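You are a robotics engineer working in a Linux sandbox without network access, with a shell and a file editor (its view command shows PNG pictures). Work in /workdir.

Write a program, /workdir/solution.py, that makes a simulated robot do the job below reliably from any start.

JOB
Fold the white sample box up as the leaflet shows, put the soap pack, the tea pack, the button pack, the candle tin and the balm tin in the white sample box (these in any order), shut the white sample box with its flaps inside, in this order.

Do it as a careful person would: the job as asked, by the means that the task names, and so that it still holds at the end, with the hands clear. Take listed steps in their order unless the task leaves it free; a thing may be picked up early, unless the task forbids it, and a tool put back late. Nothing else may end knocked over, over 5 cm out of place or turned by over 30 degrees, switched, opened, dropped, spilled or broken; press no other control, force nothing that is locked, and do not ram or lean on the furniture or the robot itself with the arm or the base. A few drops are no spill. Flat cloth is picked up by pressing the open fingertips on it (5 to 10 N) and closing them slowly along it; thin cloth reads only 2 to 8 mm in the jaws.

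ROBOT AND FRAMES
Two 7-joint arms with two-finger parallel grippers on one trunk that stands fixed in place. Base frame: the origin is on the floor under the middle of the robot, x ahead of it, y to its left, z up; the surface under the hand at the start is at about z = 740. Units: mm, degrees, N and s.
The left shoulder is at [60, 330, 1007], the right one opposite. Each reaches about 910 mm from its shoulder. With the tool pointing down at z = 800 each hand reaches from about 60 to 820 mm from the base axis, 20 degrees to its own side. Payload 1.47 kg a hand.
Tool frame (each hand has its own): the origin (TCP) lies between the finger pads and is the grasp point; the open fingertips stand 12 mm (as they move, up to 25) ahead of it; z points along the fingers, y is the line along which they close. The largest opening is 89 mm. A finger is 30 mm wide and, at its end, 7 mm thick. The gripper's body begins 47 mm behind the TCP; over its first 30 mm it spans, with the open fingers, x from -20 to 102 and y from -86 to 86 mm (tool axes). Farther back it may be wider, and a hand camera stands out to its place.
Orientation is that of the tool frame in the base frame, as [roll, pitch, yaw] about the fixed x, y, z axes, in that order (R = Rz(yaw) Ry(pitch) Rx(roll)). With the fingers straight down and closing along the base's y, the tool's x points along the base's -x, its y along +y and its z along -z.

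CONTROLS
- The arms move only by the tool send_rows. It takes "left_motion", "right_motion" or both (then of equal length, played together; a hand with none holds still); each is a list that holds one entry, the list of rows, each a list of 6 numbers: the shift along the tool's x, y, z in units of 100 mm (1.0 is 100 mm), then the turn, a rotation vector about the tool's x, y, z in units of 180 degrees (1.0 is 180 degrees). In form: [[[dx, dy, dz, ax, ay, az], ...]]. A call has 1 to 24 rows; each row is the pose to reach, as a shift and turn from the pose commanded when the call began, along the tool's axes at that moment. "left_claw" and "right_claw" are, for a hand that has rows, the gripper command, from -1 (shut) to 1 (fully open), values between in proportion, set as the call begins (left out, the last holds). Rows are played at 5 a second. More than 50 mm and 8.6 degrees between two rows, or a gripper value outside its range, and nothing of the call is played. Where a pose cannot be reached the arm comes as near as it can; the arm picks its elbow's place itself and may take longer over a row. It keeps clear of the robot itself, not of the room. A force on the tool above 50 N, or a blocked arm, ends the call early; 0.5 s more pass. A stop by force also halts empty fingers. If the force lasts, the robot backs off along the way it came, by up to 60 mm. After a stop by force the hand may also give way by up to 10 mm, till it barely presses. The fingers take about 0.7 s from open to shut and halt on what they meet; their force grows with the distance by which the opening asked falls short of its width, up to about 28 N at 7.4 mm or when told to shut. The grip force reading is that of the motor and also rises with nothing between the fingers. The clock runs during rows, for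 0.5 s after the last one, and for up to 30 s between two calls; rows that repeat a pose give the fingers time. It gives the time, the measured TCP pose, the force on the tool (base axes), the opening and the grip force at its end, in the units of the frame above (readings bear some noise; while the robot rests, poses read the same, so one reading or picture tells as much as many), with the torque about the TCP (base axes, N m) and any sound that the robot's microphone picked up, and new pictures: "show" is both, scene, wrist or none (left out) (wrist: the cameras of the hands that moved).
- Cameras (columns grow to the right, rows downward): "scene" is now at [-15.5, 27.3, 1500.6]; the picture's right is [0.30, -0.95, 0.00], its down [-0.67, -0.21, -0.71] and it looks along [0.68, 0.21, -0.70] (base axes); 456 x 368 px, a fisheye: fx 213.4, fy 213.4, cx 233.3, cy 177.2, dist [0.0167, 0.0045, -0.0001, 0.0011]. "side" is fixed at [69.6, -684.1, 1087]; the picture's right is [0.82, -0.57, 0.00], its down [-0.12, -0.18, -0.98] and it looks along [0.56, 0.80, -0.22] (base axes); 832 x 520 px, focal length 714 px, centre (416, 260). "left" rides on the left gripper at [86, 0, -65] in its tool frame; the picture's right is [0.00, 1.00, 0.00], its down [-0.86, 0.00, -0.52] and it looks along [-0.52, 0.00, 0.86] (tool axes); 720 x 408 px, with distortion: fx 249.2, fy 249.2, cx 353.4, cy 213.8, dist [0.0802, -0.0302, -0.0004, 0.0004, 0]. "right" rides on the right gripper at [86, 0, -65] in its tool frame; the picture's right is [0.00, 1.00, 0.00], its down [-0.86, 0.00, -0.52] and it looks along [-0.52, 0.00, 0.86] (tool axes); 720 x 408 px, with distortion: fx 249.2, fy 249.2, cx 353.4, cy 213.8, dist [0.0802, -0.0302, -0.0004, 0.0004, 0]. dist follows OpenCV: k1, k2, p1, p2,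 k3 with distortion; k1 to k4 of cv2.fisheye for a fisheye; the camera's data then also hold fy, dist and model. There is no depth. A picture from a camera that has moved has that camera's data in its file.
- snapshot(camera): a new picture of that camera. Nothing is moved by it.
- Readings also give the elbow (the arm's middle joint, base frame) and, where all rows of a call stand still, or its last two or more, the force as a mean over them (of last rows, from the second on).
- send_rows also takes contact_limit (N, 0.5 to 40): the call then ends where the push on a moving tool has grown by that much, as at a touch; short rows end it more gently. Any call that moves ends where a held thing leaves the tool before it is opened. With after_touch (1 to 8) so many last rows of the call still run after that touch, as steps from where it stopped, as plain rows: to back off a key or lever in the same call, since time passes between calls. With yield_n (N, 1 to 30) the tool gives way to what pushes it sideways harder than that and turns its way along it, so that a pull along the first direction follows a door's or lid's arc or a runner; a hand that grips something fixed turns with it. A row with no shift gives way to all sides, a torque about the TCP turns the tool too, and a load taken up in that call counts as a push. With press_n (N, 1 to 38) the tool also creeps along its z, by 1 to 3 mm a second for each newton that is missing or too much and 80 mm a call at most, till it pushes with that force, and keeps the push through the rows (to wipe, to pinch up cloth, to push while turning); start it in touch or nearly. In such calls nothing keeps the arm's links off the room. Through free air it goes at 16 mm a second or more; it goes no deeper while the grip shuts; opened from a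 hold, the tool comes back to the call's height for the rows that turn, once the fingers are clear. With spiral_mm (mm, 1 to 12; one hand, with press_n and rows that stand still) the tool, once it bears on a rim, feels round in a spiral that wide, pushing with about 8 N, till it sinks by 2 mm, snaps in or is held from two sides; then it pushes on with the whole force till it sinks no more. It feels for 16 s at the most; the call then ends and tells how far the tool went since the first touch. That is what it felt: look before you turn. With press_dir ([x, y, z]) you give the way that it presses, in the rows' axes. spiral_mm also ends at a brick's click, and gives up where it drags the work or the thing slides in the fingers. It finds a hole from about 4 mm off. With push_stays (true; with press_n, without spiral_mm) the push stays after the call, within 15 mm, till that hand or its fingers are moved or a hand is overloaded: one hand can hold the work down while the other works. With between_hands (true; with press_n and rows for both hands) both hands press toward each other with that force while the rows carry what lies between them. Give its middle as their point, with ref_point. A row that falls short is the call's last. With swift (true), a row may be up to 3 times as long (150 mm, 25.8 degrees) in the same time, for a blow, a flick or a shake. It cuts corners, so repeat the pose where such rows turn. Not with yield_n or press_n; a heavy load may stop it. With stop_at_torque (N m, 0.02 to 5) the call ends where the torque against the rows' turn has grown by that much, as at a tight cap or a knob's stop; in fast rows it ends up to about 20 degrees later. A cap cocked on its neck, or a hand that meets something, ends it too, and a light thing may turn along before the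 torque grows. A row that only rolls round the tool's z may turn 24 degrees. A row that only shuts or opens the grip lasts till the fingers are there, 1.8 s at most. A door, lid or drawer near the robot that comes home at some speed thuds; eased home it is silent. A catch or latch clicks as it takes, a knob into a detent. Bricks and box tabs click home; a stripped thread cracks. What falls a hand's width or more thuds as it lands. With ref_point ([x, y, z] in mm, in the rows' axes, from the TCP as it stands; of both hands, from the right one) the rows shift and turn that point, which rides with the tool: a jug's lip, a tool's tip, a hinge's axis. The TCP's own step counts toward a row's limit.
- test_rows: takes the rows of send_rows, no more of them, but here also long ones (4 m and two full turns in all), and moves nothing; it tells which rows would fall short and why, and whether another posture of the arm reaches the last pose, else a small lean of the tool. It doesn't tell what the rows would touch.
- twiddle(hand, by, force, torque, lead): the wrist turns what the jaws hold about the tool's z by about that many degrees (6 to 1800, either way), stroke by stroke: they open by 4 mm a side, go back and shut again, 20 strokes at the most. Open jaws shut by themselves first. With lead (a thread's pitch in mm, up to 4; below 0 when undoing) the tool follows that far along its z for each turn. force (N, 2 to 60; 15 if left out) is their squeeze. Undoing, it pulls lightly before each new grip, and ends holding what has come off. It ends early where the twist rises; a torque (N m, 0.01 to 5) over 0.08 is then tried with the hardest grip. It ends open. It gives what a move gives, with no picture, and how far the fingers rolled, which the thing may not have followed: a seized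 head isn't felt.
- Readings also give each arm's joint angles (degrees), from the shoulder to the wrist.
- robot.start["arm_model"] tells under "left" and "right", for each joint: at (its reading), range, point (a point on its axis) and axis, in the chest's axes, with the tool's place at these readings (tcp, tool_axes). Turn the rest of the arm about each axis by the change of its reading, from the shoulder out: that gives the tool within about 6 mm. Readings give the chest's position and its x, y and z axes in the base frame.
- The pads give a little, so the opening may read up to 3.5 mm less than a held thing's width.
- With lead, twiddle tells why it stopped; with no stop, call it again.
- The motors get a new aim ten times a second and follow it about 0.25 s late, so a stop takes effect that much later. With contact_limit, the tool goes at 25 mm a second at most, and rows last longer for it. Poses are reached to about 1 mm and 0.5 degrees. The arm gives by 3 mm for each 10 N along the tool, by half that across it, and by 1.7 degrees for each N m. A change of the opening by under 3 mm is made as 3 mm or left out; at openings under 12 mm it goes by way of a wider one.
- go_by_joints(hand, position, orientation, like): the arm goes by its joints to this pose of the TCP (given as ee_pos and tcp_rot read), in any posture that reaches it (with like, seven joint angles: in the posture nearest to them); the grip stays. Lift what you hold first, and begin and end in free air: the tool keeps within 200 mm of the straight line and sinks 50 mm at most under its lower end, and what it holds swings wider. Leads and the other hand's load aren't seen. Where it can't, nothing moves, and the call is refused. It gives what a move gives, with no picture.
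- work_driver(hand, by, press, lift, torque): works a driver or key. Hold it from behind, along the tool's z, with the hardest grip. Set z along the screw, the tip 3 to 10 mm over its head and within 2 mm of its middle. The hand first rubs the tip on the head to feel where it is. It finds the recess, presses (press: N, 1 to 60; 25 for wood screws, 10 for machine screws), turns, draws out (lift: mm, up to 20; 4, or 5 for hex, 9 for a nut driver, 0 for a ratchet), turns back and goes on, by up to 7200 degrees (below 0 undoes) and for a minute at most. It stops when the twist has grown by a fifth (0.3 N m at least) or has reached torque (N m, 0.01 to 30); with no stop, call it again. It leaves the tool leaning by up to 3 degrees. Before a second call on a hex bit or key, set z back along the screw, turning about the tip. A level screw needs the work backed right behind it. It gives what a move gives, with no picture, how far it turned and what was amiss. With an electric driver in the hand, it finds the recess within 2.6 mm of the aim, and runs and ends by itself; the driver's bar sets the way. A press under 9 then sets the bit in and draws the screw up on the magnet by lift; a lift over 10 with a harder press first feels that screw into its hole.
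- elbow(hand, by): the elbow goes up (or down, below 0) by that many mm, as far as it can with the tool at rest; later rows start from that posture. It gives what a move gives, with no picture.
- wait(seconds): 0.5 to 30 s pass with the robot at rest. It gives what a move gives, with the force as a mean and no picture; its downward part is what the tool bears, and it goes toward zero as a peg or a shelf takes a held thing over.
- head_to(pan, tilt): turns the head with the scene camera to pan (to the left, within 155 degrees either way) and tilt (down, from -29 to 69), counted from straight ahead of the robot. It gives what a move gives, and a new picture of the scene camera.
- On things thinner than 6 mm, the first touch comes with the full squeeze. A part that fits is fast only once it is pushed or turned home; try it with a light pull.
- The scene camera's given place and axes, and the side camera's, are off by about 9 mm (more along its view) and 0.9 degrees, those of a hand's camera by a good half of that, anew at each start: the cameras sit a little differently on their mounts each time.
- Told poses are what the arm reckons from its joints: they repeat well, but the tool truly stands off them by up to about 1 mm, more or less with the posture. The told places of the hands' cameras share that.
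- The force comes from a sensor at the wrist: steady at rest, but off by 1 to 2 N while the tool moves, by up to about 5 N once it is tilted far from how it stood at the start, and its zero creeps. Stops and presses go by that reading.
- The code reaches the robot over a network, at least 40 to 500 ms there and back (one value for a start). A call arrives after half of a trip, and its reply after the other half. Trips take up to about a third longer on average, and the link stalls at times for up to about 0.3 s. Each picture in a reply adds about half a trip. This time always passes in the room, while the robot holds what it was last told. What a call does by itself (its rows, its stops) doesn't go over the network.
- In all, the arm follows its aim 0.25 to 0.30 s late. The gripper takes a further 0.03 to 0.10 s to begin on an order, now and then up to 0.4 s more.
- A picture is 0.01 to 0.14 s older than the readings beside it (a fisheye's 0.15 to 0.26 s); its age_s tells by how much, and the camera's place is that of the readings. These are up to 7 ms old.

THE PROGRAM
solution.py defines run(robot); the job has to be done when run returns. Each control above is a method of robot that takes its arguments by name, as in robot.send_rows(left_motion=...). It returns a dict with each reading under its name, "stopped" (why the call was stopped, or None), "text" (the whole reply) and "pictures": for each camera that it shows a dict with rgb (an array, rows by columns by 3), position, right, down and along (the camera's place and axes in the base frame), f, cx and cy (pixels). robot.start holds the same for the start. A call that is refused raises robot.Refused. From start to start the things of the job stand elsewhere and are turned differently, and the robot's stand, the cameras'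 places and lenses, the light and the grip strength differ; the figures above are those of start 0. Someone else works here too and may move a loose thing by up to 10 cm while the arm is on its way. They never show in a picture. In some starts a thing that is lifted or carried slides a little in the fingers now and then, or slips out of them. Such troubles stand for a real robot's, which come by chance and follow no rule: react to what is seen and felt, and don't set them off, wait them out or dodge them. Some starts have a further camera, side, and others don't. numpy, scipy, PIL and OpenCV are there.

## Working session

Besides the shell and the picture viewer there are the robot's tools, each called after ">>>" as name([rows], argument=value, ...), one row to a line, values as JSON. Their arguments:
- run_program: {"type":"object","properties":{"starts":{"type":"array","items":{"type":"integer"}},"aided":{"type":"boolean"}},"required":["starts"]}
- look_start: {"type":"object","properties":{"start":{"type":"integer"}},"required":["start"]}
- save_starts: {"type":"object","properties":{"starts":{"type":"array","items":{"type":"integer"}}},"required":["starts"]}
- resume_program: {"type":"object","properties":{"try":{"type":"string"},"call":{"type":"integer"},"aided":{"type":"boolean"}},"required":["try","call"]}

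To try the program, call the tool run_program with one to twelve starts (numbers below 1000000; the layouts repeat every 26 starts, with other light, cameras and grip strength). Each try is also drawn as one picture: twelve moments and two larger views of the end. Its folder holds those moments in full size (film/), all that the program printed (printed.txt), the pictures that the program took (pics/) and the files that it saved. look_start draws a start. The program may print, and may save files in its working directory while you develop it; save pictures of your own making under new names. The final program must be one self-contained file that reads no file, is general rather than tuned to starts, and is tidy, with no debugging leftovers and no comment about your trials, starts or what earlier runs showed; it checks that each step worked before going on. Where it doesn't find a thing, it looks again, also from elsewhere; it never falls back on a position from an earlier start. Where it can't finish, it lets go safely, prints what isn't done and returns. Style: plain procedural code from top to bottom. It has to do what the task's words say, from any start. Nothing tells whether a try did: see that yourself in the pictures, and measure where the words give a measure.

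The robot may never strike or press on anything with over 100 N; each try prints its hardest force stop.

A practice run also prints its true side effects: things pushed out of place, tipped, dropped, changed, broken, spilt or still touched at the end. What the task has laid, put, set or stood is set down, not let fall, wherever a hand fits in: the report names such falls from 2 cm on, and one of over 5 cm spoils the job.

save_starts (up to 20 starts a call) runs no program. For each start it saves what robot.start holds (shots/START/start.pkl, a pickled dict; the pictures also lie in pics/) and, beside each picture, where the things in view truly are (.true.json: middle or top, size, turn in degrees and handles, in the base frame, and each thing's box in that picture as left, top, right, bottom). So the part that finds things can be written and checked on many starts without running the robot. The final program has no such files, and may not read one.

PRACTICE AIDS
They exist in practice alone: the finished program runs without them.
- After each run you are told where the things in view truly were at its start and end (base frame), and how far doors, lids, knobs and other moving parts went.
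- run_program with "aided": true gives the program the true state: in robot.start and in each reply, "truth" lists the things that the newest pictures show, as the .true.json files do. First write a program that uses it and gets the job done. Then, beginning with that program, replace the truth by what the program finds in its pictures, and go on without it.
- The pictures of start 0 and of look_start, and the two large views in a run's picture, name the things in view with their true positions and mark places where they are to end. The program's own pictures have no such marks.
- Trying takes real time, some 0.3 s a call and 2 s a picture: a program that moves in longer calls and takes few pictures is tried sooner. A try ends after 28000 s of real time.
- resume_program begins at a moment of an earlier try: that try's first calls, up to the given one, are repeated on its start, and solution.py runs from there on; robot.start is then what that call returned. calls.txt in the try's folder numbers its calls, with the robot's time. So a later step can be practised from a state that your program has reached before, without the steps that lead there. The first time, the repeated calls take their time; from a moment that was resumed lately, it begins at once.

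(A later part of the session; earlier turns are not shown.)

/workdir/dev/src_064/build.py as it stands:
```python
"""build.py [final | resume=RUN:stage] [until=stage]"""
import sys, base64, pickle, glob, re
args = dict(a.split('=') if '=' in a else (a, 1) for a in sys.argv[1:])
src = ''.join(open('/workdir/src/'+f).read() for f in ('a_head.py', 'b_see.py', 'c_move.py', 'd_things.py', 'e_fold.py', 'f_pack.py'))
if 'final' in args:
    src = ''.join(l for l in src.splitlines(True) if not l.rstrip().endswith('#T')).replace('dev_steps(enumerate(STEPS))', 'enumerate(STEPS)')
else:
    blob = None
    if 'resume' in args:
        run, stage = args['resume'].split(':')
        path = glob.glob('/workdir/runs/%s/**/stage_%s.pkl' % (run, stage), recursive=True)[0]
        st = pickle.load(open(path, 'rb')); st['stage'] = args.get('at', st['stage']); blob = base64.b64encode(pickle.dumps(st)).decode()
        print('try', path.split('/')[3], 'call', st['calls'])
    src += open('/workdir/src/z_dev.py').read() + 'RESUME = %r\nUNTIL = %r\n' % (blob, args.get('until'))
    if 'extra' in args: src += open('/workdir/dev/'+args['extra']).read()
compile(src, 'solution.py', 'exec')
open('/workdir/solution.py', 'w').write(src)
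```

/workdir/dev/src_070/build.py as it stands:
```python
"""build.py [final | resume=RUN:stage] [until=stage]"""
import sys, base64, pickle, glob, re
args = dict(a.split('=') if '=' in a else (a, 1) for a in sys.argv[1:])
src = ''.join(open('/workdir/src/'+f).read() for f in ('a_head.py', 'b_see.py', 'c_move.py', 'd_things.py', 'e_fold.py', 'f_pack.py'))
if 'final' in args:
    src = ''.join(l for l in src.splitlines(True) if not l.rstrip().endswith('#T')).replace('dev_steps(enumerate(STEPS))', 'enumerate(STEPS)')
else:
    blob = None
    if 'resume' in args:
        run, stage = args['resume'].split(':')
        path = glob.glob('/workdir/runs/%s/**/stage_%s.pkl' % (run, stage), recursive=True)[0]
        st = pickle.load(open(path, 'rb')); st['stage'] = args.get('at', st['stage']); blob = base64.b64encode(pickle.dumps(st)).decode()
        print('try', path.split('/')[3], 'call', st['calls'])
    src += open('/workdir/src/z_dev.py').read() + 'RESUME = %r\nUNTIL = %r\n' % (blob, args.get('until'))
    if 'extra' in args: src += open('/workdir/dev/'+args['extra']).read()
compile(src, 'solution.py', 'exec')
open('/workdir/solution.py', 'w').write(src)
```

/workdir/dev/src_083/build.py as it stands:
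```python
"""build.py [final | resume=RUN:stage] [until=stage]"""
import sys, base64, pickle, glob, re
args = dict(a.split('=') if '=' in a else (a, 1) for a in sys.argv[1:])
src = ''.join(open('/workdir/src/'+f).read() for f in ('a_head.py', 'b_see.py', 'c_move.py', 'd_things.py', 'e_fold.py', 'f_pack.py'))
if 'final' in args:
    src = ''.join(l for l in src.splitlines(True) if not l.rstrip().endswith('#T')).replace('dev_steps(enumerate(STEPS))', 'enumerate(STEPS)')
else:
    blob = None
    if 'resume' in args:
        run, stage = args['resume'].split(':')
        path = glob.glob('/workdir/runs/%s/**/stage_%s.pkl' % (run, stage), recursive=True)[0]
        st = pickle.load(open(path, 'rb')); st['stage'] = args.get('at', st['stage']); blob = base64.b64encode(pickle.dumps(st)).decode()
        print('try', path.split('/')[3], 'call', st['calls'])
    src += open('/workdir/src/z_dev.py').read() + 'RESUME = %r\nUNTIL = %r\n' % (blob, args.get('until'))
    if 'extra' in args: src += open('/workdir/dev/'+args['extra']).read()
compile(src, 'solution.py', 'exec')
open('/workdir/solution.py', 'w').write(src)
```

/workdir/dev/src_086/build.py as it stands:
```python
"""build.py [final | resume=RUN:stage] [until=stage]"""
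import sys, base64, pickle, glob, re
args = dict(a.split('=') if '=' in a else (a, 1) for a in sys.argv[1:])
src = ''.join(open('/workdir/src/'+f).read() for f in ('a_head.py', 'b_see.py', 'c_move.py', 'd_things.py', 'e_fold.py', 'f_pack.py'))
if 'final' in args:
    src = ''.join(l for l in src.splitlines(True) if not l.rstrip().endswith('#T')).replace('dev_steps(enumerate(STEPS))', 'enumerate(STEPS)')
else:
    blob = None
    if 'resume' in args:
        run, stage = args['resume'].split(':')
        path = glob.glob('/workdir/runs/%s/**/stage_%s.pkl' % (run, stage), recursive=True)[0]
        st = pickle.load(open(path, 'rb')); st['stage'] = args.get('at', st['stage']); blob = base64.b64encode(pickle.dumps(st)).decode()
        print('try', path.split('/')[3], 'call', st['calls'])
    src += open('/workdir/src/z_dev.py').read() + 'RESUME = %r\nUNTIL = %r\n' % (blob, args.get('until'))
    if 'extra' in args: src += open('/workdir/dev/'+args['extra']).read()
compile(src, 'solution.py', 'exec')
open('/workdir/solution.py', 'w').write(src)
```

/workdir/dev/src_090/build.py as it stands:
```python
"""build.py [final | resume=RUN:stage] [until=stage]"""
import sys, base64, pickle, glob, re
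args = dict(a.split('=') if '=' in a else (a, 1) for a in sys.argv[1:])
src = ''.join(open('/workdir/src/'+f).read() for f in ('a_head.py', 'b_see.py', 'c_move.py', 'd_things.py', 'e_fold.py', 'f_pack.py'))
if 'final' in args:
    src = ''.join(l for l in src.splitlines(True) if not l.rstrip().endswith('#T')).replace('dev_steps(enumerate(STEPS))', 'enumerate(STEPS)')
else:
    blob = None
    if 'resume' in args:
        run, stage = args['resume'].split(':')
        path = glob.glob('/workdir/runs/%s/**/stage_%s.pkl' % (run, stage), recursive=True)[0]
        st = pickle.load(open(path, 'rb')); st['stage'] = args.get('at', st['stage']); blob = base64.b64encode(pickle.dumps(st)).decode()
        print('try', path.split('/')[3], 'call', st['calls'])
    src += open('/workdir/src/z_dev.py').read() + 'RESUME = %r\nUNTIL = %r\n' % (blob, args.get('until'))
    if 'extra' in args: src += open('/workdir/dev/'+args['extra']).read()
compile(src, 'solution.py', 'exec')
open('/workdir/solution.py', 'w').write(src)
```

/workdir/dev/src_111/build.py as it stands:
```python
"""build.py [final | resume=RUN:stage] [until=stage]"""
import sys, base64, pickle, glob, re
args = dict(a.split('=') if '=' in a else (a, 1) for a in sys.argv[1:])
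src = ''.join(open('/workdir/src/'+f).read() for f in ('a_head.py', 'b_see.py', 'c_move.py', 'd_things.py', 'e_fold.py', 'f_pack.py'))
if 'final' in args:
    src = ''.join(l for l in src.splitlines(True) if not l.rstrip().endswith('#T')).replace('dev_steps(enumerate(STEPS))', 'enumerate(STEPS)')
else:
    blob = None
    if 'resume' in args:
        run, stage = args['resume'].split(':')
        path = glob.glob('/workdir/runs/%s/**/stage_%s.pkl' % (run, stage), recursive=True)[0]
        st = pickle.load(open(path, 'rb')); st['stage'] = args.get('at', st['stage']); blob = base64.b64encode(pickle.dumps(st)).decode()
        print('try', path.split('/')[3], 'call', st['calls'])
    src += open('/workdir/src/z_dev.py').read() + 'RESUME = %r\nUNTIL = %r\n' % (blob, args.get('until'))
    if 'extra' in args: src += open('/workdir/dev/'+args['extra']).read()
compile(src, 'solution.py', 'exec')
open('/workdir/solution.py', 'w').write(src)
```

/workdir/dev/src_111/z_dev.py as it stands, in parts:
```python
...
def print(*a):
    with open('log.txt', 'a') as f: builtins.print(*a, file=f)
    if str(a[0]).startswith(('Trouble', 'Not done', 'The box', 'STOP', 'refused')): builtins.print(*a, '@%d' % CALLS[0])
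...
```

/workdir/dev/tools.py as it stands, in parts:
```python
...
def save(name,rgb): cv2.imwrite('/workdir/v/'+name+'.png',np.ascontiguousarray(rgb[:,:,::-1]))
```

>>> run_program(starts=[125,126,127,128,129,130,131])

```text
start 125: the program ran to its end; ended at 1102 s after 477 calls; force stops 0; side effects: none; picture: runs/113_start125/film.png
truly, at the start (base frame, mm): white sample box middle [454.0, 133.0, 741.0], turned 20.0 degrees; soap pack middle [844.0, -120.0, 749.0], turned -5.0 degrees; white sample box inside top [453.0, 135.0, 743.0], turned 20.0 degrees; tea pack middle [633.0, -15.0, 749.0], turned -52.0 degrees; button pack middle [807.0, 49.0, 748.0], turned 71.0 degrees; candle tin middle [589.0, -104.0, 749.0], turned 157.0 degrees; balm tin middle [720.0, 42.0, 749.0], turned -170.0 degrees; white sample box back wall middle [418.0, 230.0, 741.0], turned to -0.0 degrees (shut 90.0, open 0.0); white sample box inner wall middle [510.0, -19.0, 741.0], turned to -0.0 degrees (shut 90.0, open 0.0); white sample box left back ear middle [312.0, 190.0, 741.0], turned to 0.0 degrees (shut 90.0, open 0.0); white sample box left side middle [348.0, 94.0, 741.0], turned to -0.0 degrees (shut 90.0, open 0.0); white sample box left front ear middle [384.0, -2.0, 741.0], turned to -0.0 degrees (shut 90.0, open 0.0); white sample box right back ear middle [524.0, 269.0, 741.0], turned to 0.0 degrees (shut 90.0, open 0.0); white sample box wall top middle [500.0, 8.0, 741.0], turned to -0.0 degrees (shut 90.0, open 0.0); white sample box right side middle [560.0, 172.0, 741.0], turned to -0.0 degrees (shut 90.0, open 0.0); white sample box lid middle [384.0, 322.0, 741.0], turned to 0.0 degrees (shut 90.0, open 0.0)
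truly, at the end (base frame, mm): white sample box middle [465.0, -140.0, 741.0], turned 0.0 degrees; soap pack middle [412.0, -162.0, 752.0], turned -89.0 degrees; white sample box inside top [465.0, -138.0, 743.0], turned 0.0 degrees; tea pack middle [520.0, -163.0, 752.0], turned -90.0 degrees; button pack middle [461.0, -161.0, 751.0], turned 0.0 degrees; candle tin middle [430.0, -103.0, 752.0], turned 124.0 degrees; balm tin middle [497.0, -101.0, 752.0], turned 147.0 degrees; white sample box wall top middle [466.0, -213.0, 795.0], turned to 89.6 degrees (shut 90.0, open 0.0); white sample box right front ear middle [523.0, -213.0, 768.0], turned to 89.6 degrees (shut 90.0, open 0.0); white sample box front wall middle [466.0, -217.0, 768.0], turned to 89.5 degrees (shut 90.0, open 0.0); white sample box inner wall middle [466.0, -209.0, 768.0], turned to 89.6 degrees (shut 90.0, open 0.0); white sample box lid flap middle [466.0, -206.0, 766.0], turned to 86.8 degrees (shut 90.0, open 0.0); white sample box lid middle [465.0, -134.0, 791.0], turned to 93.3 degrees (shut 90.0, open 0.0); white sample box left front ear middle [409.0, -213.0, 768.0], turned to 89.6 degrees (shut 90.0, open 0.0); white sample box right lid wing middle [548.0, -136.0, 771.0], turned to 88.3 degrees (shut 90.0, open 0.0); white sample box right side middle [552.0, -139.0, 768.0], turned to 89.6 degrees (shut 90.0, open 0.0)
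truly, parts that move: white sample box back wall turns from 90 (shut) to 0 (open) degrees: -0 at the start, -0.2 to 90.5 on the way, 89.4 at the end; white sample box inner wall turns from 90 (shut) to 0 (open) degrees: -0 at the start, -0 to 110.2 on the way, 89.6 at the end; white sample box left back ear turns from 90 (shut) to 0 (open) degrees: 0 at the start, -29.9 to 152 on the way, 89.6 at the end; white sample box left side turns from 90 (shut) to 0 (open) degrees: -0 at the start, -0 to 147.3 on the way, 89.6 at the end; white sample box left front ear turns from 90 (shut) to 0 (open) degrees: -0 at the start, -30 to 150.2 on the way, 89.6 at the end; white sample box right back ear turns from 90 (shut) to 0 (open) degrees: 0 at the start, -31.1 to 152.6 on the way, 89.6 at the end; white sample box wall top turns from 90 (shut) to 0 (open) degrees: -0 at the start, -0 to 97.2 on the way, 89.6 at the end; white sample box right side turns from 90 (shut) to 0 (open) degrees: -0 at the start, -0 to 147.6 on the way, 89.6 at the end
The box is folded, packed and shut.

start 126: the program ran to its end; ended at 990 s after 501 calls; force stops 0; side effects: none; picture: runs/113_start126/film.png
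truly, at the start (base frame, mm): white sample box middle [576.0, 212.0, 742.0], turned -20.0 degrees; soap pack middle [505.0, -79.0, 749.0], turned 52.0 degrees; white sample box inside top [576.0, 214.0, 743.0], turned -20.0 degrees; tea pack middle [462.0, -229.0, 749.0], turned 2.0 degrees; button pack middle [590.0, -180.0, 748.0], turned -13.0 degrees; candle tin middle [677.0, -170.0, 749.0], turned -35.0 degrees; balm tin middle [630.0, -75.0, 749.0], turned 88.0 degrees; white sample box left side middle [469.0, 250.0, 742.0], turned to 0.0 degrees (shut 90.0, open 0.0); white sample box left front ear middle [435.0, 154.0, 741.0], turned to 0.0 degrees (shut 90.0, open 0.0); white sample box front wall middle [541.0, 115.0, 741.0], turned to 0.0 degrees (shut 90.0, open 0.0); white sample box wall top middle [531.0, 87.0, 741.0], turned to 0.0 degrees (shut 90.0, open 0.0); white sample box left back ear middle [504.0, 347.0, 742.0], turned to 0.0 degrees (shut 90.0, open 0.0); white sample box back wall middle [611.0, 309.0, 741.0], turned to -0.0 degrees (shut 90.0, open 0.0); white sample box inner wall middle [521.0, 59.0, 741.0], turned to 0.0 degrees (shut 90.0, open 0.0); white sample box right side middle [682.0, 174.0, 742.0], turned to 0.0 degrees (shut 90.0, open 0.0); white sample box right front ear middle [648.0, 78.0, 741.0], turned to -0.0 degrees (shut 90.0, open 0.0)
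truly, at the end (base frame, mm): white sample box middle [469.0, -138.0, 741.0], turned 1.0 degrees; soap pack middle [414.0, -161.0, 752.0], turned -89.0 degrees; white sample box inside top [469.0, -136.0, 743.0], turned 1.0 degrees; tea pack middle [523.0, -158.0, 752.0], turned -89.0 degrees; button pack middle [464.0, -161.0, 751.0], turned 1.0 degrees; candle tin middle [433.0, -102.0, 752.0], turned -54.0 degrees; balm tin middle [500.0, -100.0, 752.0], turned 63.0 degrees; white sample box wall top middle [470.0, -212.0, 795.0], turned to 89.9 degrees (shut 90.0, open 0.0); white sample box right front ear middle [528.0, -211.0, 768.0], turned to 89.6 degrees (shut 90.0, open 0.0); white sample box front wall middle [470.0, -215.0, 768.0], turned to 89.5 degrees (shut 90.0, open 0.0); white sample box inner wall middle [470.0, -208.0, 768.0], turned to 89.4 degrees (shut 90.0, open 0.0); white sample box lid flap middle [470.0, -204.0, 766.0], turned to 86.6 degrees (shut 90.0, open 0.0); white sample box left front ear middle [413.0, -213.0, 768.0], turned to 89.6 degrees (shut 90.0, open 0.0); white sample box lid middle [469.0, -132.0, 791.0], turned to 93.4 degrees (shut 90.0, open 0.0); white sample box right lid wing middle [551.0, -133.0, 771.0], turned to 90.1 degrees (shut 90.0, open 0.0); white sample box right side middle [556.0, -137.0, 768.0], turned to 89.6 degrees (shut 90.0, open 0.0)
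truly, parts that move: white sample box left side turns from 90 (shut) to 0 (open) degrees: 0 at the start, 0 to 146.6 on the way, 89.6 at the end; white sample box left front ear turns from 90 (shut) to 0 (open) degrees: 0 at the start, -27.9 to 151 on the way, 89.6 at the end; white sample box front wall turns from 90 (shut) to 0 (open) degrees: 0 at the start, 0 to 90 on the way, 89.5 at the end; white sample box wall top turns from 90 (shut) to 0 (open) degrees: 0 at the start, 0 to 97.3 on the way, 89.9 at the end; white sample box left back ear turns from 90 (shut) to 0 (open) degrees: 0 at the start, -27.9 to 151.8 on the way, 89.6 at the end; white sample box back wall turns from 90 (shut) to 0 (open) degrees: -0 at the start, -0.3 to 90.5 on the way, 89.2 at the end; white sample box inner wall turns from 90 (shut) to 0 (open) degrees: 0 at the start, 0 to 108.8 on the way, 89.4 at the end; white sample box right side turns from 90 (shut) to 0 (open) degrees: 0 at the start, 0 to 149.7 on the way, 89.6 at the end
The box is folded, packed and shut.

start 127: the program ran to its end; ended at 1118 s after 513 calls; force stops 0; side effects: none; picture: runs/113_start127/film.png
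truly, at the start (base frame, mm): white sample box middle [630.0, 327.0, 741.0], turned -2.0 degrees; soap pack middle [554.0, -50.0, 749.0], turned 7.0 degrees; white sample box inside top [630.0, 328.0, 743.0], turned -2.0 degrees; tea pack middle [517.0, 39.0, 749.0], turned 47.0 degrees; button pack middle [732.0, -71.0, 748.0], turned 163.0 degrees; candle tin middle [493.0, 156.0, 749.0], turned -40.0 degrees; balm tin middle [636.0, 77.0, 749.0], turned 42.0 degrees; white sample box left front ear middle [514.0, 228.0, 741.0], turned to -0.0 degrees (shut 90.0, open 0.0); white sample box left side middle [517.0, 330.0, 741.0], turned to -0.0 degrees (shut 90.0, open 0.0); white sample box front wall middle [627.0, 223.0, 741.0], turned to -0.0 degrees (shut 90.0, open 0.0); white sample box wall top middle [626.0, 193.0, 741.0], turned to -0.0 degrees (shut 90.0, open 0.0); white sample box inner wall middle [625.0, 164.0, 741.0], turned to -0.0 degrees (shut 90.0, open 0.0); white sample box left back ear middle [521.0, 433.0, 741.0], turned to 0.0 degrees (shut 90.0, open 0.0); white sample box back wall middle [634.0, 430.0, 741.0], turned to -0.0 degrees (shut 90.0, open 0.0); white sample box right front ear middle [740.0, 220.0, 741.0], turned to -0.0 degrees (shut 90.0, open 0.0)
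truly, at the end (base frame, mm): white sample box middle [469.0, -139.0, 741.0], turned 1.0 degrees; soap pack middle [414.0, -163.0, 752.0], turned -89.0 degrees; white sample box inside top [469.0, -137.0, 743.0], turned 1.0 degrees; tea pack middle [522.0, -160.0, 752.0], turned -89.0 degrees; button pack middle [466.0, -162.0, 751.0], turned -180.0 degrees; candle tin middle [436.0, -103.0, 752.0], turned -94.0 degrees; balm tin middle [502.0, -101.0, 752.0], turned -5.0 degrees; white sample box wall top middle [470.0, -212.0, 794.0], turned to 90.8 degrees (shut 90.0, open 0.0); white sample box right front ear middle [528.0, -212.0, 768.0], turned to 89.6 degrees (shut 90.0, open 0.0); white sample box front wall middle [470.0, -216.0, 768.0], turned to 89.5 degrees (shut 90.0, open 0.0); white sample box lid flap middle [470.0, -204.0, 772.0], turned to 87.2 degrees (shut 90.0, open 0.0); white sample box inner wall middle [470.0, -209.0, 768.0], turned to 88.5 degrees (shut 90.0, open 0.0); white sample box lid middle [469.0, -132.0, 794.0], turned to 92.5 degrees (shut 90.0, open 0.0); white sample box left front ear middle [413.0, -213.0, 768.0], turned to 89.6 degrees (shut 90.0, open 0.0); white sample box right lid wing middle [551.0, -134.0, 774.0], turned to 90.0 degrees (shut 90.0, open 0.0); white sample box right side middle [556.0, -138.0, 768.0], turned to 89.5 degrees (shut 90.0, open 0.0)
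truly, parts that move: white sample box left front ear turns from 90 (shut) to 0 (open) degrees: -0 at the start, -29.3 to 151.5 on the way, 89.6 at the end; white sample box left side turns from 90 (shut) to 0 (open) degrees: -0 at the start, -0 to 147.2 on the way, 89.5 at the end; white sample box front wall turns from 90 (shut) to 0 (open) degrees: -0 at the start, -0 to 89.9 on the way, 89.5 at the end; white sample box wall top turns from 90 (shut) to 0 (open) degrees: -0 at the start, -0 to 97.2 on the way, 90.8 at the end; white sample box inner wall turns from 90 (shut) to 0 (open) degrees: -0 at the start, -0 to 108.7 on the way, 88.5 at the end; white sample box left back ear turns from 90 (shut) to 0 (open) degrees: 0 at the start, -29.2 to 153.1 on the way, 89.5 at the end; white sample box back wall turns from 90 (shut) to 0 (open) degrees: -0 at the start, -0.2 to 90.5 on the way, 87.6 at the end; white sample box right front ear turns from 90 (shut) to 0 (open) degrees: -0 at the start, -28.2 to 150.8 on the way, 89.6 at the end
The box is folded, packed and shut.

start 128: the program ran to its end; ended at 1005 s after 511 calls; force stops 0; side effects: none; picture: runs/113_start128/film.png
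truly, at the start (base frame, mm): white sample box middle [506.0, 137.0, 741.0], turned 87.0 degrees; soap pack middle [679.0, -45.0, 749.0], turned 53.0 degrees; white sample box inside top [504.0, 138.0, 743.0], turned 87.0 degrees; tea pack middle [696.0, -135.0, 749.0], turned 176.0 degrees; button pack middle [558.0, -48.0, 748.0], turned 172.0 degrees; candle tin middle [718.0, -206.0, 749.0], turned 18.0 degrees; balm tin middle [768.0, 165.0, 749.0], turned -88.0 degrees; white sample box right back ear middle [410.0, 256.0, 741.0], turned to 0.0 degrees (shut 90.0, open 0.0); white sample box right side middle [512.0, 250.0, 741.0], turned to -0.0 degrees (shut 90.0, open 0.0); white sample box back wall middle [403.0, 143.0, 741.0], turned to -0.0 degrees (shut 90.0, open 0.0); white sample box right lid wing middle [307.0, 251.0, 741.0], turned to 0.0 degrees (shut 90.0, open 0.0); white sample box right front ear middle [614.0, 245.0, 741.0], turned to -0.0 degrees (shut 90.0, open 0.0); white sample box lid middle [305.0, 149.0, 741.0], turned to -0.0 degrees (shut 90.0, open 0.0); white sample box front wall middle [609.0, 132.0, 741.0], turned to -0.0 degrees (shut 90.0, open 0.0); white sample box left back ear middle [397.0, 30.0, 741.0], turned to 0.0 degrees (shut 90.0, open 0.0); white sample box left side middle [500.0, 24.0, 741.0], turned to -0.0 degrees (shut 90.0, open 0.0)
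truly, at the end (base frame, mm): white sample box middle [467.0, -135.0, 741.0], turned 1.0 degrees; soap pack middle [411.0, -159.0, 752.0], turned -89.0 degrees; white sample box inside top [467.0, -133.0, 743.0], turned 1.0 degrees; tea pack middle [518.0, -156.0, 752.0], turned 91.0 degrees; button pack middle [463.0, -157.0, 751.0], turned -179.0 degrees; candle tin middle [431.0, -100.0, 752.0], turned -5.0 degrees; balm tin middle [498.0, -97.0, 752.0], turned -125.0 degrees; white sample box wall top middle [468.0, -209.0, 795.0], turned to 89.3 degrees (shut 90.0, open 0.0); white sample box right front ear middle [525.0, -208.0, 768.0], turned to 89.6 degrees (shut 90.0, open 0.0); white sample box front wall middle [468.0, -212.0, 768.0], turned to 89.5 degrees (shut 90.0, open 0.0); white sample box lid flap middle [468.0, -201.0, 771.0], turned to 88.7 degrees (shut 90.0, open 0.0); white sample box inner wall middle [468.0, -205.0, 768.0], turned to 89.9 degrees (shut 90.0, open 0.0); white sample box lid middle [467.0, -130.0, 794.0], turned to 91.4 degrees (shut 90.0, open 0.0); white sample box left front ear middle [410.0, -209.0, 768.0], turned to 89.6 degrees (shut 90.0, open 0.0); white sample box right lid wing middle [549.0, -131.0, 774.0], turned to 90.6 degrees (shut 90.0, open 0.0); white sample box right side middle [553.0, -134.0, 768.0], turned to 90.5 degrees (shut 90.0, open 0.0)
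truly, parts that move: white sample box right back ear turns from 90 (shut) to 0 (open) degrees: 0 at the start, -51.5 to 152.1 on the way, 89.6 at the end; white sample box right side turns from 90 (shut) to 0 (open) degrees: -0 at the start, -0 to 152.8 on the way, 90.5 at the end; white sample box back wall turns from 90 (shut) to 0 (open) degrees: -0 at the start, -0.2 to 90.5 on the way, 89.2 at the end; white sample box right lid wing turns from 90 (shut) to 0 (open) degrees: 0 at the start, 0 to 152.3 on the way, 90.6 at the end; white sample box right front ear turns from 90 (shut) to 0 (open) degrees: -0 at the start, -51.6 to 150.5 on the way, 89.6 at the end; white sample box lid turns from 90 (shut) to 0 (open) degrees: -0 at the start, -0.3 to 91.4 on the way, 91.4 at the end; white sample box front wall turns from 90 (shut) to 0 (open) degrees: -0 at the start, -0 to 90 on the way, 89.5 at the end; white sample box left back ear turns from 90 (shut) to 0 (open) degrees: 0 at the start, -27.2 to 154.4 on the way, 89.6 at the end
The box is folded, packed and shut.

start 129: the program ran to its end; ended at 1128 s after 524 calls; force stops 0; side effects: none; picture: runs/113_start129/film.png
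truly, at the start (base frame, mm): white sample box middle [548.0, 235.0, 741.0], turned 52.0 degrees; soap pack middle [640.0, -122.0, 749.0], turned 145.0 degrees; white sample box inside top [547.0, 236.0, 743.0], turned 52.0 degrees; tea pack middle [702.0, -276.0, 749.0], turned 94.0 degrees; button pack middle [755.0, -52.0, 748.0], turned -139.0 degrees; candle tin middle [672.0, -39.0, 749.0], turned 127.0 degrees; balm tin middle [548.0, -148.0, 749.0], turned -169.0 degrees; white sample box left back ear middle [398.0, 209.0, 741.0], turned to 0.0 degrees (shut 90.0, open 0.0); white sample box left side middle [479.0, 146.0, 741.0], turned to -0.0 degrees (shut 90.0, open 0.0); white sample box back wall middle [466.0, 299.0, 741.0], turned to -0.0 degrees (shut 90.0, open 0.0); white sample box left lid wing middle [324.0, 280.0, 741.0], turned to 0.0 degrees (shut 90.0, open 0.0); white sample box lid middle [389.0, 359.0, 741.0], turned to 0.0 degrees (shut 90.0, open 0.0); white sample box left front ear middle [560.0, 83.0, 741.0], turned to -0.0 degrees (shut 90.0, open 0.0); white sample box front wall middle [630.0, 172.0, 741.0], turned to -0.0 degrees (shut 90.0, open 0.0); white sample box right back ear middle [536.0, 387.0, 741.0], turned to 0.0 degrees (shut 90.0, open 0.0); white sample box lid flap middle [315.0, 416.0, 741.0], turned to 0.0 degrees (shut 90.0, open 0.0)
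truly, at the end (base frame, mm): white sample box middle [470.0, -136.0, 741.0], turned 1.0 degrees; soap pack middle [416.0, -160.0, 752.0], turned 90.0 degrees; white sample box inside top [470.0, -134.0, 743.0], turned 1.0 degrees; tea pack middle [525.0, -157.0, 752.0], turned 90.0 degrees; button pack middle [465.0, -158.0, 751.0], turned -179.0 degrees; candle tin middle [438.0, -99.0, 752.0], turned 92.0 degrees; balm tin middle [503.0, -98.0, 752.0], turned 170.0 degrees; white sample box wall top middle [471.0, -210.0, 795.0], turned to 89.5 degrees (shut 90.0, open 0.0); white sample box right front ear middle [529.0, -209.0, 768.0], turned to 89.6 degrees (shut 90.0, open 0.0); white sample box front wall middle [471.0, -213.0, 768.0], turned to 89.5 degrees (shut 90.0, open 0.0); white sample box inner wall middle [471.0, -206.0, 768.0], turned to 89.7 degrees (shut 90.0, open 0.0); white sample box lid flap middle [471.0, -202.0, 766.0], turned to 87.1 degrees (shut 90.0, open 0.0); white sample box left front ear middle [414.0, -210.0, 768.0], turned to 89.6 degrees (shut 90.0, open 0.0); white sample box lid middle [470.0, -131.0, 791.0], turned to 93.0 degrees (shut 90.0, open 0.0); white sample box right lid wing middle [552.0, -132.0, 771.0], turned to 90.2 degrees (shut 90.0, open 0.0); white sample box right side middle [557.0, -135.0, 768.0], turned to 89.6 degrees (shut 90.0, open 0.0)
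truly, parts that move: white sample box left back ear turns from 90 (shut) to 0 (open) degrees: 0 at the start, -28.3 to 152 on the way, 89.6 at the end; white sample box left side turns from 90 (shut) to 0 (open) degrees: -0 at the start, -0 to 147 on the way, 89.6 at the end; white sample box back wall turns from 90 (shut) to 0 (open) degrees: -0 at the start, -0.2 to 90.5 on the way, 89.6 at the end; white sample box left lid wing turns from 90 (shut) to 0 (open) degrees: 0 at the start, 0 to 149 on the way, 88.6 at the end; white sample box lid turns from 90 (shut) to 0 (open) degrees: 0 at the start, -0.3 to 93 on the way, 93 at the end; white sample box left front ear turns from 90 (shut) to 0 (open) degrees: -0 at the start, -28.3 to 149.9 on the way, 89.6 at the end; white sample box front wall turns from 90 (shut) to 0 (open) degrees: -0 at the start, -0.2 to 89.9 on the way, 89.5 at the end; white sample box right back ear turns from 90 (shut) to 0 (open) degrees: 0 at the start, -36.3 to 152.9 on the way, 89.6 at the end
Trouble: the right hand cannot get where it has to
Trouble: the right hand cannot get where it has to
The box is folded, packed and shut.

start 130: the program ran to its end; ended at 1134 s after 493 calls; force stops 0; side effects: none; picture: runs/113_start130/film.png
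truly, at the start (base frame, mm): white sample box middle [523.0, 194.0, 741.0], turned 32.0 degrees; soap pack middle [717.0, -232.0, 749.0], turned 29.0 degrees; white sample box inside top [522.0, 196.0, 743.0], turned 32.0 degrees; tea pack middle [599.0, -151.0, 749.0], turned 70.0 degrees; button pack middle [734.0, -95.0, 748.0], turned -170.0 degrees; candle tin middle [638.0, -11.0, 749.0], turned -125.0 degrees; balm tin middle [478.0, -43.0, 749.0], turned -56.0 degrees; white sample box left side middle [427.0, 134.0, 741.0], turned to -0.0 degrees (shut 90.0, open 0.0); white sample box left back ear middle [373.0, 222.0, 741.0], turned to 0.0 degrees (shut 90.0, open 0.0); white sample box back wall middle [468.0, 282.0, 741.0], turned to -0.0 degrees (shut 90.0, open 0.0); white sample box left front ear middle [481.0, 47.0, 741.0], turned to -0.0 degrees (shut 90.0, open 0.0); white sample box front wall middle [577.0, 107.0, 741.0], turned to -0.0 degrees (shut 90.0, open 0.0); white sample box left lid wing middle [328.0, 314.0, 741.0], turned to 0.0 degrees (shut 90.0, open 0.0); white sample box wall top middle [593.0, 81.0, 741.0], turned to -0.0 degrees (shut 90.0, open 0.0); white sample box lid middle [416.0, 365.0, 741.0], turned to 0.0 degrees (shut 90.0, open 0.0); white sample box right side middle [619.0, 254.0, 741.0], turned to -0.0 degrees (shut 90.0, open 0.0)
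truly, at the end (base frame, mm): white sample box middle [470.0, -138.0, 741.0], turned 1.0 degrees; soap pack middle [417.0, -160.0, 752.0], turned -90.0 degrees; white sample box inside top [470.0, -137.0, 743.0], turned 1.0 degrees; tea pack middle [524.0, -158.0, 752.0], turned -89.0 degrees; button pack middle [466.0, -161.0, 751.0], turned -179.0 degrees; candle tin middle [437.0, -102.0, 752.0], turned -157.0 degrees; balm tin middle [502.0, -101.0, 752.0], turned -108.0 degrees; white sample box wall top middle [471.0, -212.0, 794.0], turned to 90.6 degrees (shut 90.0, open 0.0); white sample box right front ear middle [528.0, -211.0, 768.0], turned to 89.6 degrees (shut 90.0, open 0.0); white sample box front wall middle [471.0, -215.0, 768.0], turned to 89.5 degrees (shut 90.0, open 0.0); white sample box inner wall middle [471.0, -208.0, 768.0], turned to 88.6 degrees (shut 90.0, open 0.0); white sample box lid flap middle [471.0, -204.0, 767.0], turned to 87.7 degrees (shut 90.0, open 0.0); white sample box lid middle [470.0, -133.0, 792.0], turned to 92.4 degrees (shut 90.0, open 0.0); white sample box left front ear middle [413.0, -213.0, 768.0], turned to 89.6 degrees (shut 90.0, open 0.0); white sample box right lid wing middle [552.0, -134.0, 771.0], turned to 89.1 degrees (shut 90.0, open 0.0); white sample box right side middle [556.0, -137.0, 768.0], turned to 89.5 degrees (shut 90.0, open 0.0)
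truly, parts that move: white sample box left side turns from 90 (shut) to 0 (open) degrees: -0 at the start, -0 to 147.7 on the way, 89.5 at the end; white sample box left back ear turns from 90 (shut) to 0 (open) degrees: 0 at the start, -31.5 to 151.3 on the way, 89.6 at the end; white sample box back wall turns from 90 (shut) to 0 (open) degrees: -0 at the start, -0.3 to 90.5 on the way, 89.8 at the end; white sample box left front ear turns from 90 (shut) to 0 (open) degrees: -0 at the start, -31.6 to 148.9 on the way, 89.6 at the end; white sample box front wall turns from 90 (shut) to 0 (open) degrees: -0 at the start, -0 to 90 on the way, 89.5 at the end; white sample box left lid wing turns from 90 (shut) to 0 (open) degrees: 0 at the start, 0 to 147.7 on the way, 88 at the end; white sample box wall top turns from 90 (shut) to 0 (open) degrees: -0 at the start, -0 to 97.2 on the way, 90.6 at the end; white sample box lid turns from 90 (shut) to 0 (open) degrees: 0 at the start, -0.4 to 92.4 on the way, 92.4 at the end
The box is folded, packed and shut.

start 131: the program ran to its end; ended at 950 s after 483 calls; force stops 0; side effects: none; picture: runs/113_start131/film.png
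truly, at the start (base frame, mm): white sample box middle [481.0, 86.0, 741.0], turned 37.0 degrees; soap pack middle [500.0, -311.0, 749.0], turned 89.0 degrees; white sample box inside top [480.0, 87.0, 743.0], turned 37.0 degrees; tea pack middle [569.0, -201.0, 749.0], turned 1.0 degrees; button pack middle [488.0, -161.0, 748.0], turned 42.0 degrees; candle tin middle [693.0, -176.0, 749.0], turned -100.0 degrees; balm tin middle [339.0, -158.0, 749.0], turned -31.0 degrees; white sample box left side middle [391.0, 18.0, 741.0], turned to -0.0 degrees (shut 90.0, open 0.0); white sample box front wall middle [544.0, 4.0, 741.0], turned to -0.0 degrees (shut 90.0, open 0.0); white sample box back wall middle [418.0, 168.0, 741.0], turned to -0.0 degrees (shut 90.0, open 0.0); white sample box left front ear middle [453.0, -64.0, 741.0], turned to -0.0 degrees (shut 90.0, open 0.0); white sample box left back ear middle [329.0, 99.0, 741.0], turned to 0.0 degrees (shut 90.0, open 0.0); white sample box wall top middle [562.0, -20.0, 741.0], turned to -0.0 degrees (shut 90.0, open 0.0); white sample box right side middle [571.0, 155.0, 741.0], turned to -0.0 degrees (shut 90.0, open 0.0); white sample box inner wall middle [579.0, -43.0, 741.0], turned to -0.0 degrees (shut 90.0, open 0.0); white sample box right front ear middle [633.0, 73.0, 741.0], turned to -0.0 degrees (shut 90.0, open 0.0)
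truly, at the end (base frame, mm): white sample box middle [470.0, -137.0, 741.0], turned 1.0 degrees; soap pack middle [415.0, -161.0, 752.0], turned 91.0 degrees; white sample box inside top [470.0, -135.0, 743.0], turned 1.0 degrees; tea pack middle [523.0, -160.0, 752.0], turned -89.0 degrees; button pack middle [466.0, -159.0, 751.0], turned 0.0 degrees; candle tin middle [436.0, -101.0, 752.0], turned -119.0 degrees; balm tin middle [501.0, -99.0, 752.0], turned -82.0 degrees; white sample box wall top middle [470.0, -211.0, 794.0], turned to 91.4 degrees (shut 90.0, open 0.0); white sample box right front ear middle [528.0, -210.0, 768.0], turned to 89.6 degrees (shut 90.0, open 0.0); white sample box front wall middle [470.0, -214.0, 768.0], turned to 89.5 degrees (shut 90.0, open 0.0); white sample box lid flap middle [470.0, -202.0, 771.0], turned to 86.8 degrees (shut 90.0, open 0.0); white sample box inner wall middle [470.0, -207.0, 768.0], turned to 87.8 degrees (shut 90.0, open 0.0); white sample box lid middle [469.0, -130.0, 794.0], turned to 92.9 degrees (shut 90.0, open 0.0); white sample box left front ear middle [413.0, -211.0, 768.0], turned to 89.6 degrees (shut 90.0, open 0.0); white sample box right lid wing middle [552.0, -132.0, 773.0], turned to 89.4 degrees (shut 90.0, open 0.0); white sample box right side middle [556.0, -136.0, 768.0], turned to 89.6 degrees (shut 90.0, open 0.0)
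truly, parts that move: white sample box left side turns from 90 (shut) to 0 (open) degrees: -0 at the start, -0 to 147.8 on the way, 89.6 at the end; white sample box front wall turns from 90 (shut) to 0 (open) degrees: -0 at the start, -0.1 to 89.9 on the way, 89.5 at the end; white sample box back wall turns from 90 (shut) to 0 (open) degrees: -0 at the start, -1.3 to 90.5 on the way, 87.6 at the end; white sample box left front ear turns from 90 (shut) to 0 (open) degrees: -0 at the start, -32.3 to 150.8 on the way, 89.6 at the end; white sample box left back ear turns from 90 (shut) to 0 (open) degrees: 0 at the start, -32.3 to 152.5 on the way, 89.5 at the end; white sample box wall top turns from 90 (shut) to 0 (open) degrees: -0 at the start, -0 to 97.4 on the way, 91.4 at the end; white sample box right side turns from 90 (shut) to 0 (open) degrees: -0 at the start, -0 to 147.4 on the way, 89.6 at the end; white sample box inner wall turns from 90 (shut) to 0 (open) degrees: -0 at the start, -0 to 108.8 on the way, 87.8 at the end
The box is folded, packed and shut.
```

```bash
cd /workdir/runs; python3 - <<'E'
from PIL import Image, ImageDraw
import glob
W,H=300,170
m=Image.new('RGB',(W*5,H*3))
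for i,s in enumerate(range(118,132)):
    p=sorted(glob.glob(f'11[23]_start{s}/pics/*_right.png'))[-1]
    im=Image.open(p).convert('RGB')
    w,h=im.size
    im=im.crop((w//2-150,200,w//2+150,370)).point(lambda v:min(255,int(v*1.6)))
    ImageDraw.Draw(im).text((5,5),f'{s}',fill='yellow')
    m.paste(im,((i%5)*W,(i//5)*H))
m.save('/workdir/v/end112.png')
def seq(d):
    return ''.join({'snapshot':'s','send_rows':'.','go_by_joints':'J','wait':'W'}.get(l.split()[3],'?') for l in open(d+'/calls.txt'))
for d in ('113_start129','112_start118','111_start116'):
    q=seq(d); print(d)
    for i in range(0,len(q),100): print('%3d'%i,q[i:i+100])
E
cd /workdir/src; python3 build.py until=clear_the_ground
```

```text
113_start129
  0 ss.J.Jss.....Jssss.J.s........J.s........J.s........J.s......J.Js.J.s...............J.Jss.J.s.......
100 .Js.J........s........s.s.s.s.J.Js.s.s.J.J.Jss............W..ss...........W..ss..J......W....ss.....
200 .W....ss......W....ss......W....ss....ss..............W................ss........................ss.
300 ......ss.J...........W..ss...........W..ss..J...........W..ss.ss.......W...ss...W.....s..s.J.s......
400 .....s.s.J.s...........s.s.J.s...........s.s.J.s...........s.s.........J.s...........s.s.s.s.s.s.s..
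500 ............W....Wss.J.J
112_start118
  0 ss.J.Jss.....Jssss.J.s........J.s........J.s........J.s........J.s........Js.J.......s.......s......
100 .s.......s.......s.......s.......s........s........s.s.s.s.J.Js.s.s.J.J.Jss............W..ss........
200 ...W..ss..J......W....ss......W....ss......W....ss......W....ss....ss..............W................
300 ......ss.......ss.J...........W..ss...........W..ss...........W..ss..J...........W..ss.ss.......W...
400 ss...W.....s..s.J.s............s.s.J.s...........s.s.J.s...........s.s.J.s...........s.s.........J.s
500 ..........s.Js.J.s......J.Js.s.........Js.J.s........J.s...........s.s.s.s.s.s.s..............W....W
600 ss.J.J
111_start116
  0 ss.J.Jss.....Jssss.J.s........J.s........J.s........J.s........J.s........Js.J.J.......s........s...
100 .....s........s.J.......s........s........s........s.s.s.s.J.Js.s.s.J.J.Jss............W..ss........
200 ...W..ss..J......W....ss......W....ss......W....ss......W....ss....ss..............W................
300 .........ss.......ss.J...........W..ss...........W..ss..J...........W..ss.ss.......W...ss...W.....s.
400 .s.J.s...........s.s.J.s.......J.Js.s.J........Js.J.s...........s.s.J.s..........s.Js.J.s...........
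500 s.s.J.s...........s.s.........J.s...........s.s.s.s.s.s.s..............W....Wss.J.J
```

View /workdir/v/end112.png

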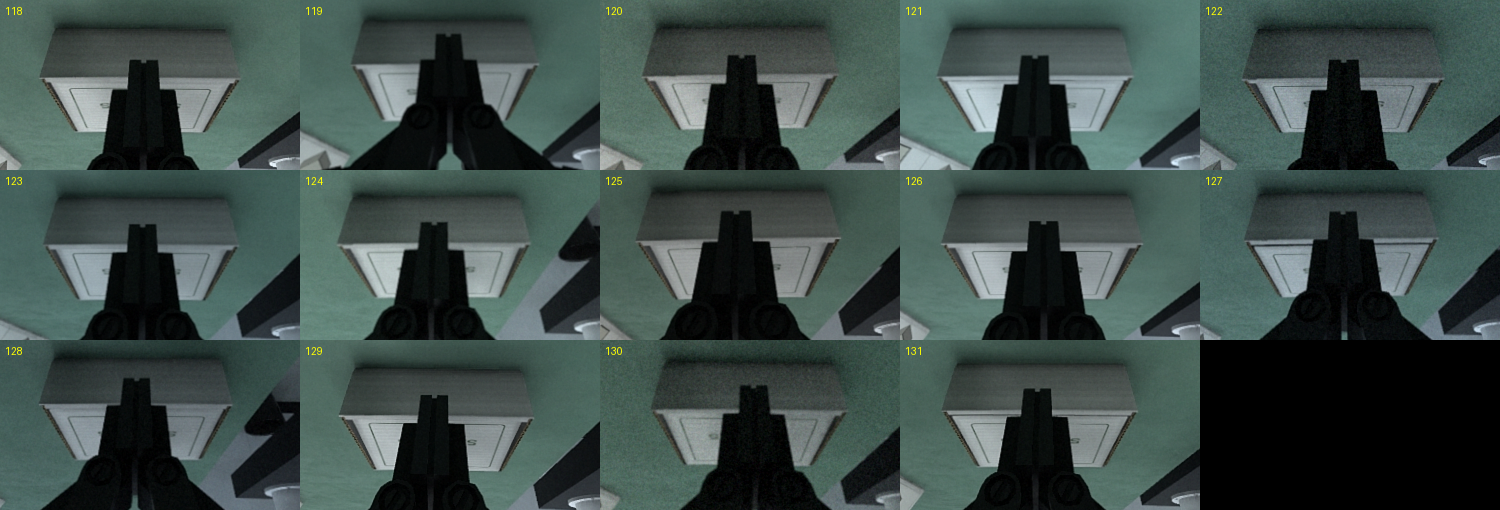

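>>> run_program(starts=[129], aided=true)

```text
start 129: the program ran to its end; ended at 129 s after 65 calls; force stops 0; side effects: none; picture: runs/114_start129/film.png
truly, at the start (base frame, mm): white sample box middle [548.0, 235.0, 741.0], turned 52.0 degrees; soap pack middle [640.0, -122.0, 749.0], turned 145.0 degrees; white sample box inside top [547.0, 236.0, 743.0], turned 52.0 degrees; tea pack middle [702.0, -276.0, 749.0], turned 94.0 degrees; button pack middle [755.0, -52.0, 748.0], turned -139.0 degrees; candle tin middle [672.0, -39.0, 749.0], turned 127.0 degrees; balm tin middle [548.0, -148.0, 749.0], turned -169.0 degrees; white sample box left back ear middle [398.0, 209.0, 741.0], turned to 0.0 degrees (shut 90.0, open 0.0); white sample box left side middle [479.0, 146.0, 741.0], turned to -0.0 degrees (shut 90.0, open 0.0); white sample box back wall middle [466.0, 299.0, 741.0], turned to -0.0 degrees (shut 90.0, open 0.0); white sample box left lid wing middle [324.0, 280.0, 741.0], turned to 0.0 degrees (shut 90.0, open 0.0); white sample box lid middle [389.0, 359.0, 741.0], turned to 0.0 degrees (shut 90.0, open 0.0); white sample box left front ear middle [560.0, 83.0, 741.0], turned to -0.0 degrees (shut 90.0, open 0.0); white sample box front wall middle [630.0, 172.0, 741.0], turned to -0.0 degrees (shut 90.0, open 0.0); white sample box right back ear middle [536.0, 387.0, 741.0], turned to 0.0 degrees (shut 90.0, open 0.0); white sample box lid flap middle [315.0, 416.0, 741.0], turned to 0.0 degrees (shut 90.0, open 0.0)
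truly, at the end (base frame, mm): white sample box middle [548.0, 235.0, 741.0], turned 52.0 degrees; soap pack middle [469.0, -396.0, 749.0], turned 117.0 degrees; white sample box inside top [547.0, 236.0, 743.0], turned 52.0 degrees; tea pack middle [702.0, -276.0, 749.0], turned 94.0 degrees; button pack middle [365.0, -399.0, 748.0], turned -174.0 degrees; candle tin middle [684.0, -399.0, 749.0], turned 94.0 degrees; balm tin middle [564.0, -399.0, 749.0], turned 163.0 degrees; white sample box right back ear middle [536.0, 387.0, 741.0], turned to 0.0 degrees (shut 90.0, open 0.0); white sample box right lid wing middle [449.0, 441.0, 741.0], turned to 0.0 degrees (shut 90.0, open 0.0); white sample box back wall middle [466.0, 299.0, 741.0], turned to -0.0 degrees (shut 90.0, open 0.0); white sample box right side middle [617.0, 325.0, 741.0], turned to -0.0 degrees (shut 90.0, open 0.0); white sample box lid middle [389.0, 359.0, 741.0], turned to 0.0 degrees (shut 90.0, open 0.0); white sample box lid flap middle [315.0, 416.0, 741.0], turned to 0.0 degrees (shut 90.0, open 0.0); white sample box right front ear middle [698.0, 262.0, 741.0], turned to -0.0 degrees (shut 90.0, open 0.0); white sample box left back ear middle [398.0, 209.0, 741.0], turned to 0.0 degrees (shut 90.0, open 0.0); white sample box left lid wing middle [324.0, 280.0, 741.0], turned to 0.0 degrees (shut 90.0, open 0.0)
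truly, parts that move: white sample box left back ear turns from 90 (shut) to 0 (open) degrees: 0 at the start, 0 to 0 on the way, 0 at the end; white sample box left side turns from 90 (shut) to 0 (open) degrees: -0 at the start, -0 to -0 on the way, -0 at the end; white sample box back wall turns from 90 (shut) to 0 (open) degrees: -0 at the start, -0 to -0 on the way, -0 at the end; white sample box left lid wing turns from 90 (shut) to 0 (open) degrees: 0 at the start, 0 to 0 on the way, 0 at the end; white sample box lid turns from 90 (shut) to 0 (open) degrees: 0 at the start, 0 to 0 on the way, 0 at the end; white sample box left front ear turns from 90 (shut) to 0 (open) degrees: -0 at the start, -0 to -0 on the way, -0 at the end; white sample box front wall turns from 90 (shut) to 0 (open) degrees: -0 at the start, -0 to -0 on the way, -0 at the end; white sample box right back ear turns from 90 (shut) to 0 (open) degrees: 0 at the start, 0 to 0 on the way, 0 at the end
The box is folded, packed and shut. @65
```

```bash
cd /workdir/runs; d=$(ls -d *_start129 | tail -1); echo $d; sed -n '/clear_the/,$p' $d/log.txt | cut -c1-260 | tail -32; echo; grep -B6 -A3 "Trouble" 110_start76/log.txt | cut -c1-260
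```

```text
114_start129
== clear_the_ground @18 t=28 cpu 4
candle [678.9 -39.6   3.6] 0.93 err [ 6.9 -0.6  0. ] right 24 0 45 @22
held 44.7 0.84
  way [ 684.4 -219.8] [ 690 -400] 30
  set down 5.62 [-0.2 -0.3  0.1]
balm t [ 555.5 -148.4    9.2] 0.74 err [ 7.5 -0.4 -0. ] right 26 0 45 @33
held 44.7 0.34
  way [ 562.8 -274.2] [ 570 -400] 8
  set down 5.59 [-0.1 -0.1  0.4]
soap p [ 642.7 -126.2  -34.7] 0.89 err [ 2.7 -4.2  0.3] right -35 0 40 @44
held 40.0 -0.23
  way [ 556.3 -263.1] [ 470 -400] 8
  set down 4.8 [-0.1  0.1  0.1]
button [761.3 -52.1  40.7] 0.81 err [ 6.3 -0.1 -0.3] right 44 15 36 @55
held 35.7 0.54
  way [ 501.6 -226. ] [ 370 -400] 8
  set down 5.43 [-0.2  0.2  0.2]
candle [ 682.1 -398.9    6.1] 1.00 err [-1.9  0.1 -0. ] @65
balm t [ 563.1 -399.    -2.7] 1.00 err [-0.9 -0.   0. ] @65
soap p [ 468.4 -395.6  116.4] 1.00 err [-0.6  0.4 -0.6] @65
tea pa [ 699.5 -278.7   92.4] 1.00 err [-2.5 -2.7 -1.6] @65
button [ 366.  -399.1  184.1] 1.00 err [ 1.  -0.1 -1.9] @65
== end @65 t=128 cpu 10
The box is folded, packed and shut.

  way [ 697. -219.] [ 690 -300] 8
  set down 5.46 [-0.3 -0.1  0.1]
balm t [774.9 167.5   0.7] 0.96 err [6.9 2.5 0. ] right 41 40 45 @80
held 44.7 1.53
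  way [637.4 -66.2] [ 500 -300] 8
miss @84 right 537.6 30.9 [ 33.  89.   5.  21.   2.  30. -11.] ['right hand out of reach, approached as far as the arm can: row 1 (row 1: the arm is stretched; short by 9.0 mm and 0.0 degrees)']
Trouble: the right hand cannot get where it has to
miss @87 right 48.6 0.1 [33. 72.  4. 21.  2. 48. -9.] ['right hand out of reach, approached as far as the arm can: row 11 (row 11: the arm is stretched; short by 10.0 mm and 0.0 degrees)']
box [505.8 137.2  86.4] 0.95 err [-0.2  0.2 -0.6]  @95
balm t [777.6 165.2   3.7] 0.94 err [ 7.6  2.2 -0. ] right 31 50 45 @99
```

```bash
cd /workdir/runs; sed -n 50,104p 113_start129/calls.txt | tr '\n' ';' ; echo; ls 113_start129/pics | sed -n 14,40p | tr '\n' ' '; cat ../dev/mont.py
```

```text
50 96.0 s send_rows;51 97.4 s send_rows;52 99.2 s send_rows;53 102.6 s go_by_joints;54 104.0 s send_rows;55 104.3 s snapshot;56 106.6 s send_rows;57 110.2 s send_rows;58 112.2 s send_rows;59 113.8 s send_rows;60 115.3 s send_rows;61 116.6 s send_rows;62 117.7 s go_by_joints;63 119.2 s send_rows;64 122.4 s go_by_joints;65 122.7 s snapshot;66 125.1 s send_rows;67 128.6 s go_by_joints;68 130.1 s send_rows;69 130.3 s snapshot;70 131.7 s send_rows;71 135.8 s send_rows;72 137.8 s send_rows;73 138.8 s send_rows;74 140.1 s send_rows;75 141.7 s send_rows;76 143.7 s send_rows;77 145.1 s send_rows;78 146.4 s send_rows;79 148.3 s send_rows;80 149.9 s send_rows;81 151.2 s send_rows;82 152.6 s send_rows;83 153.8 s send_rows;84 155.3 s send_rows;85 158.8 s go_by_joints;86 160.1 s send_rows;87 161.2 s go_by_joints;88 161.4 s snapshot;89 161.8 s snapshot;90 163.8 s send_rows;91 168.5 s go_by_joints;92 169.9 s send_rows;93 170.2 s snapshot;94 171.7 s send_rows;95 175.1 s send_rows;96 176.9 s send_rows;97 182.7 s send_rows;98 184.1 s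 send_rows;99 185.7 s send_rows;100 187.1 s send_rows;101 188.7 s send_rows;102 192.8 s go_by_joints;103 193.0 s snapshot;104 195.1 s send_rows;
009_right.png 010_scene.json 010_scene.png 019_left.json 019_left.png 020_right.json 020_right.png 021_scene.json 021_scene.png 022_scene.json 022_scene.png 027_right.json 027_right.png 041_right.json 041_right.png 055_right.json 055_right.png 070_right.json 070_right.png 082_right.json 082_right.png 087_right.json 087_right.png 110_left.json 110_left.png 111_right.json 111_right.png import sys; sys.path.insert(0,'/workdir/dev')
from tools import *
import glob
run=sys.argv[1]; names=sys.argv[2:]; ims=[]
for n in names:
    f=glob.glob('/workdir/runs/%s*/pics/%s*.png'%(run,n))[0]; im=np.ascontiguousarray(bright(cv2.imread(f)[:,:,::-1]))
    im=cv2.resize(im,(540,306),interpolation=cv2.INTER_AREA); cv2.putText(im,f.split('/')[-1][:-4],(3,14),0,0.5,(255,255,0),1); ims.append(im)
while len(ims)%3 and len(ims)>2: ims.append(ims[0]*0)
save('m',np.vstack([np.hstack(ims[i:i+3]) for i in range(0,len(ims),3)]))
```

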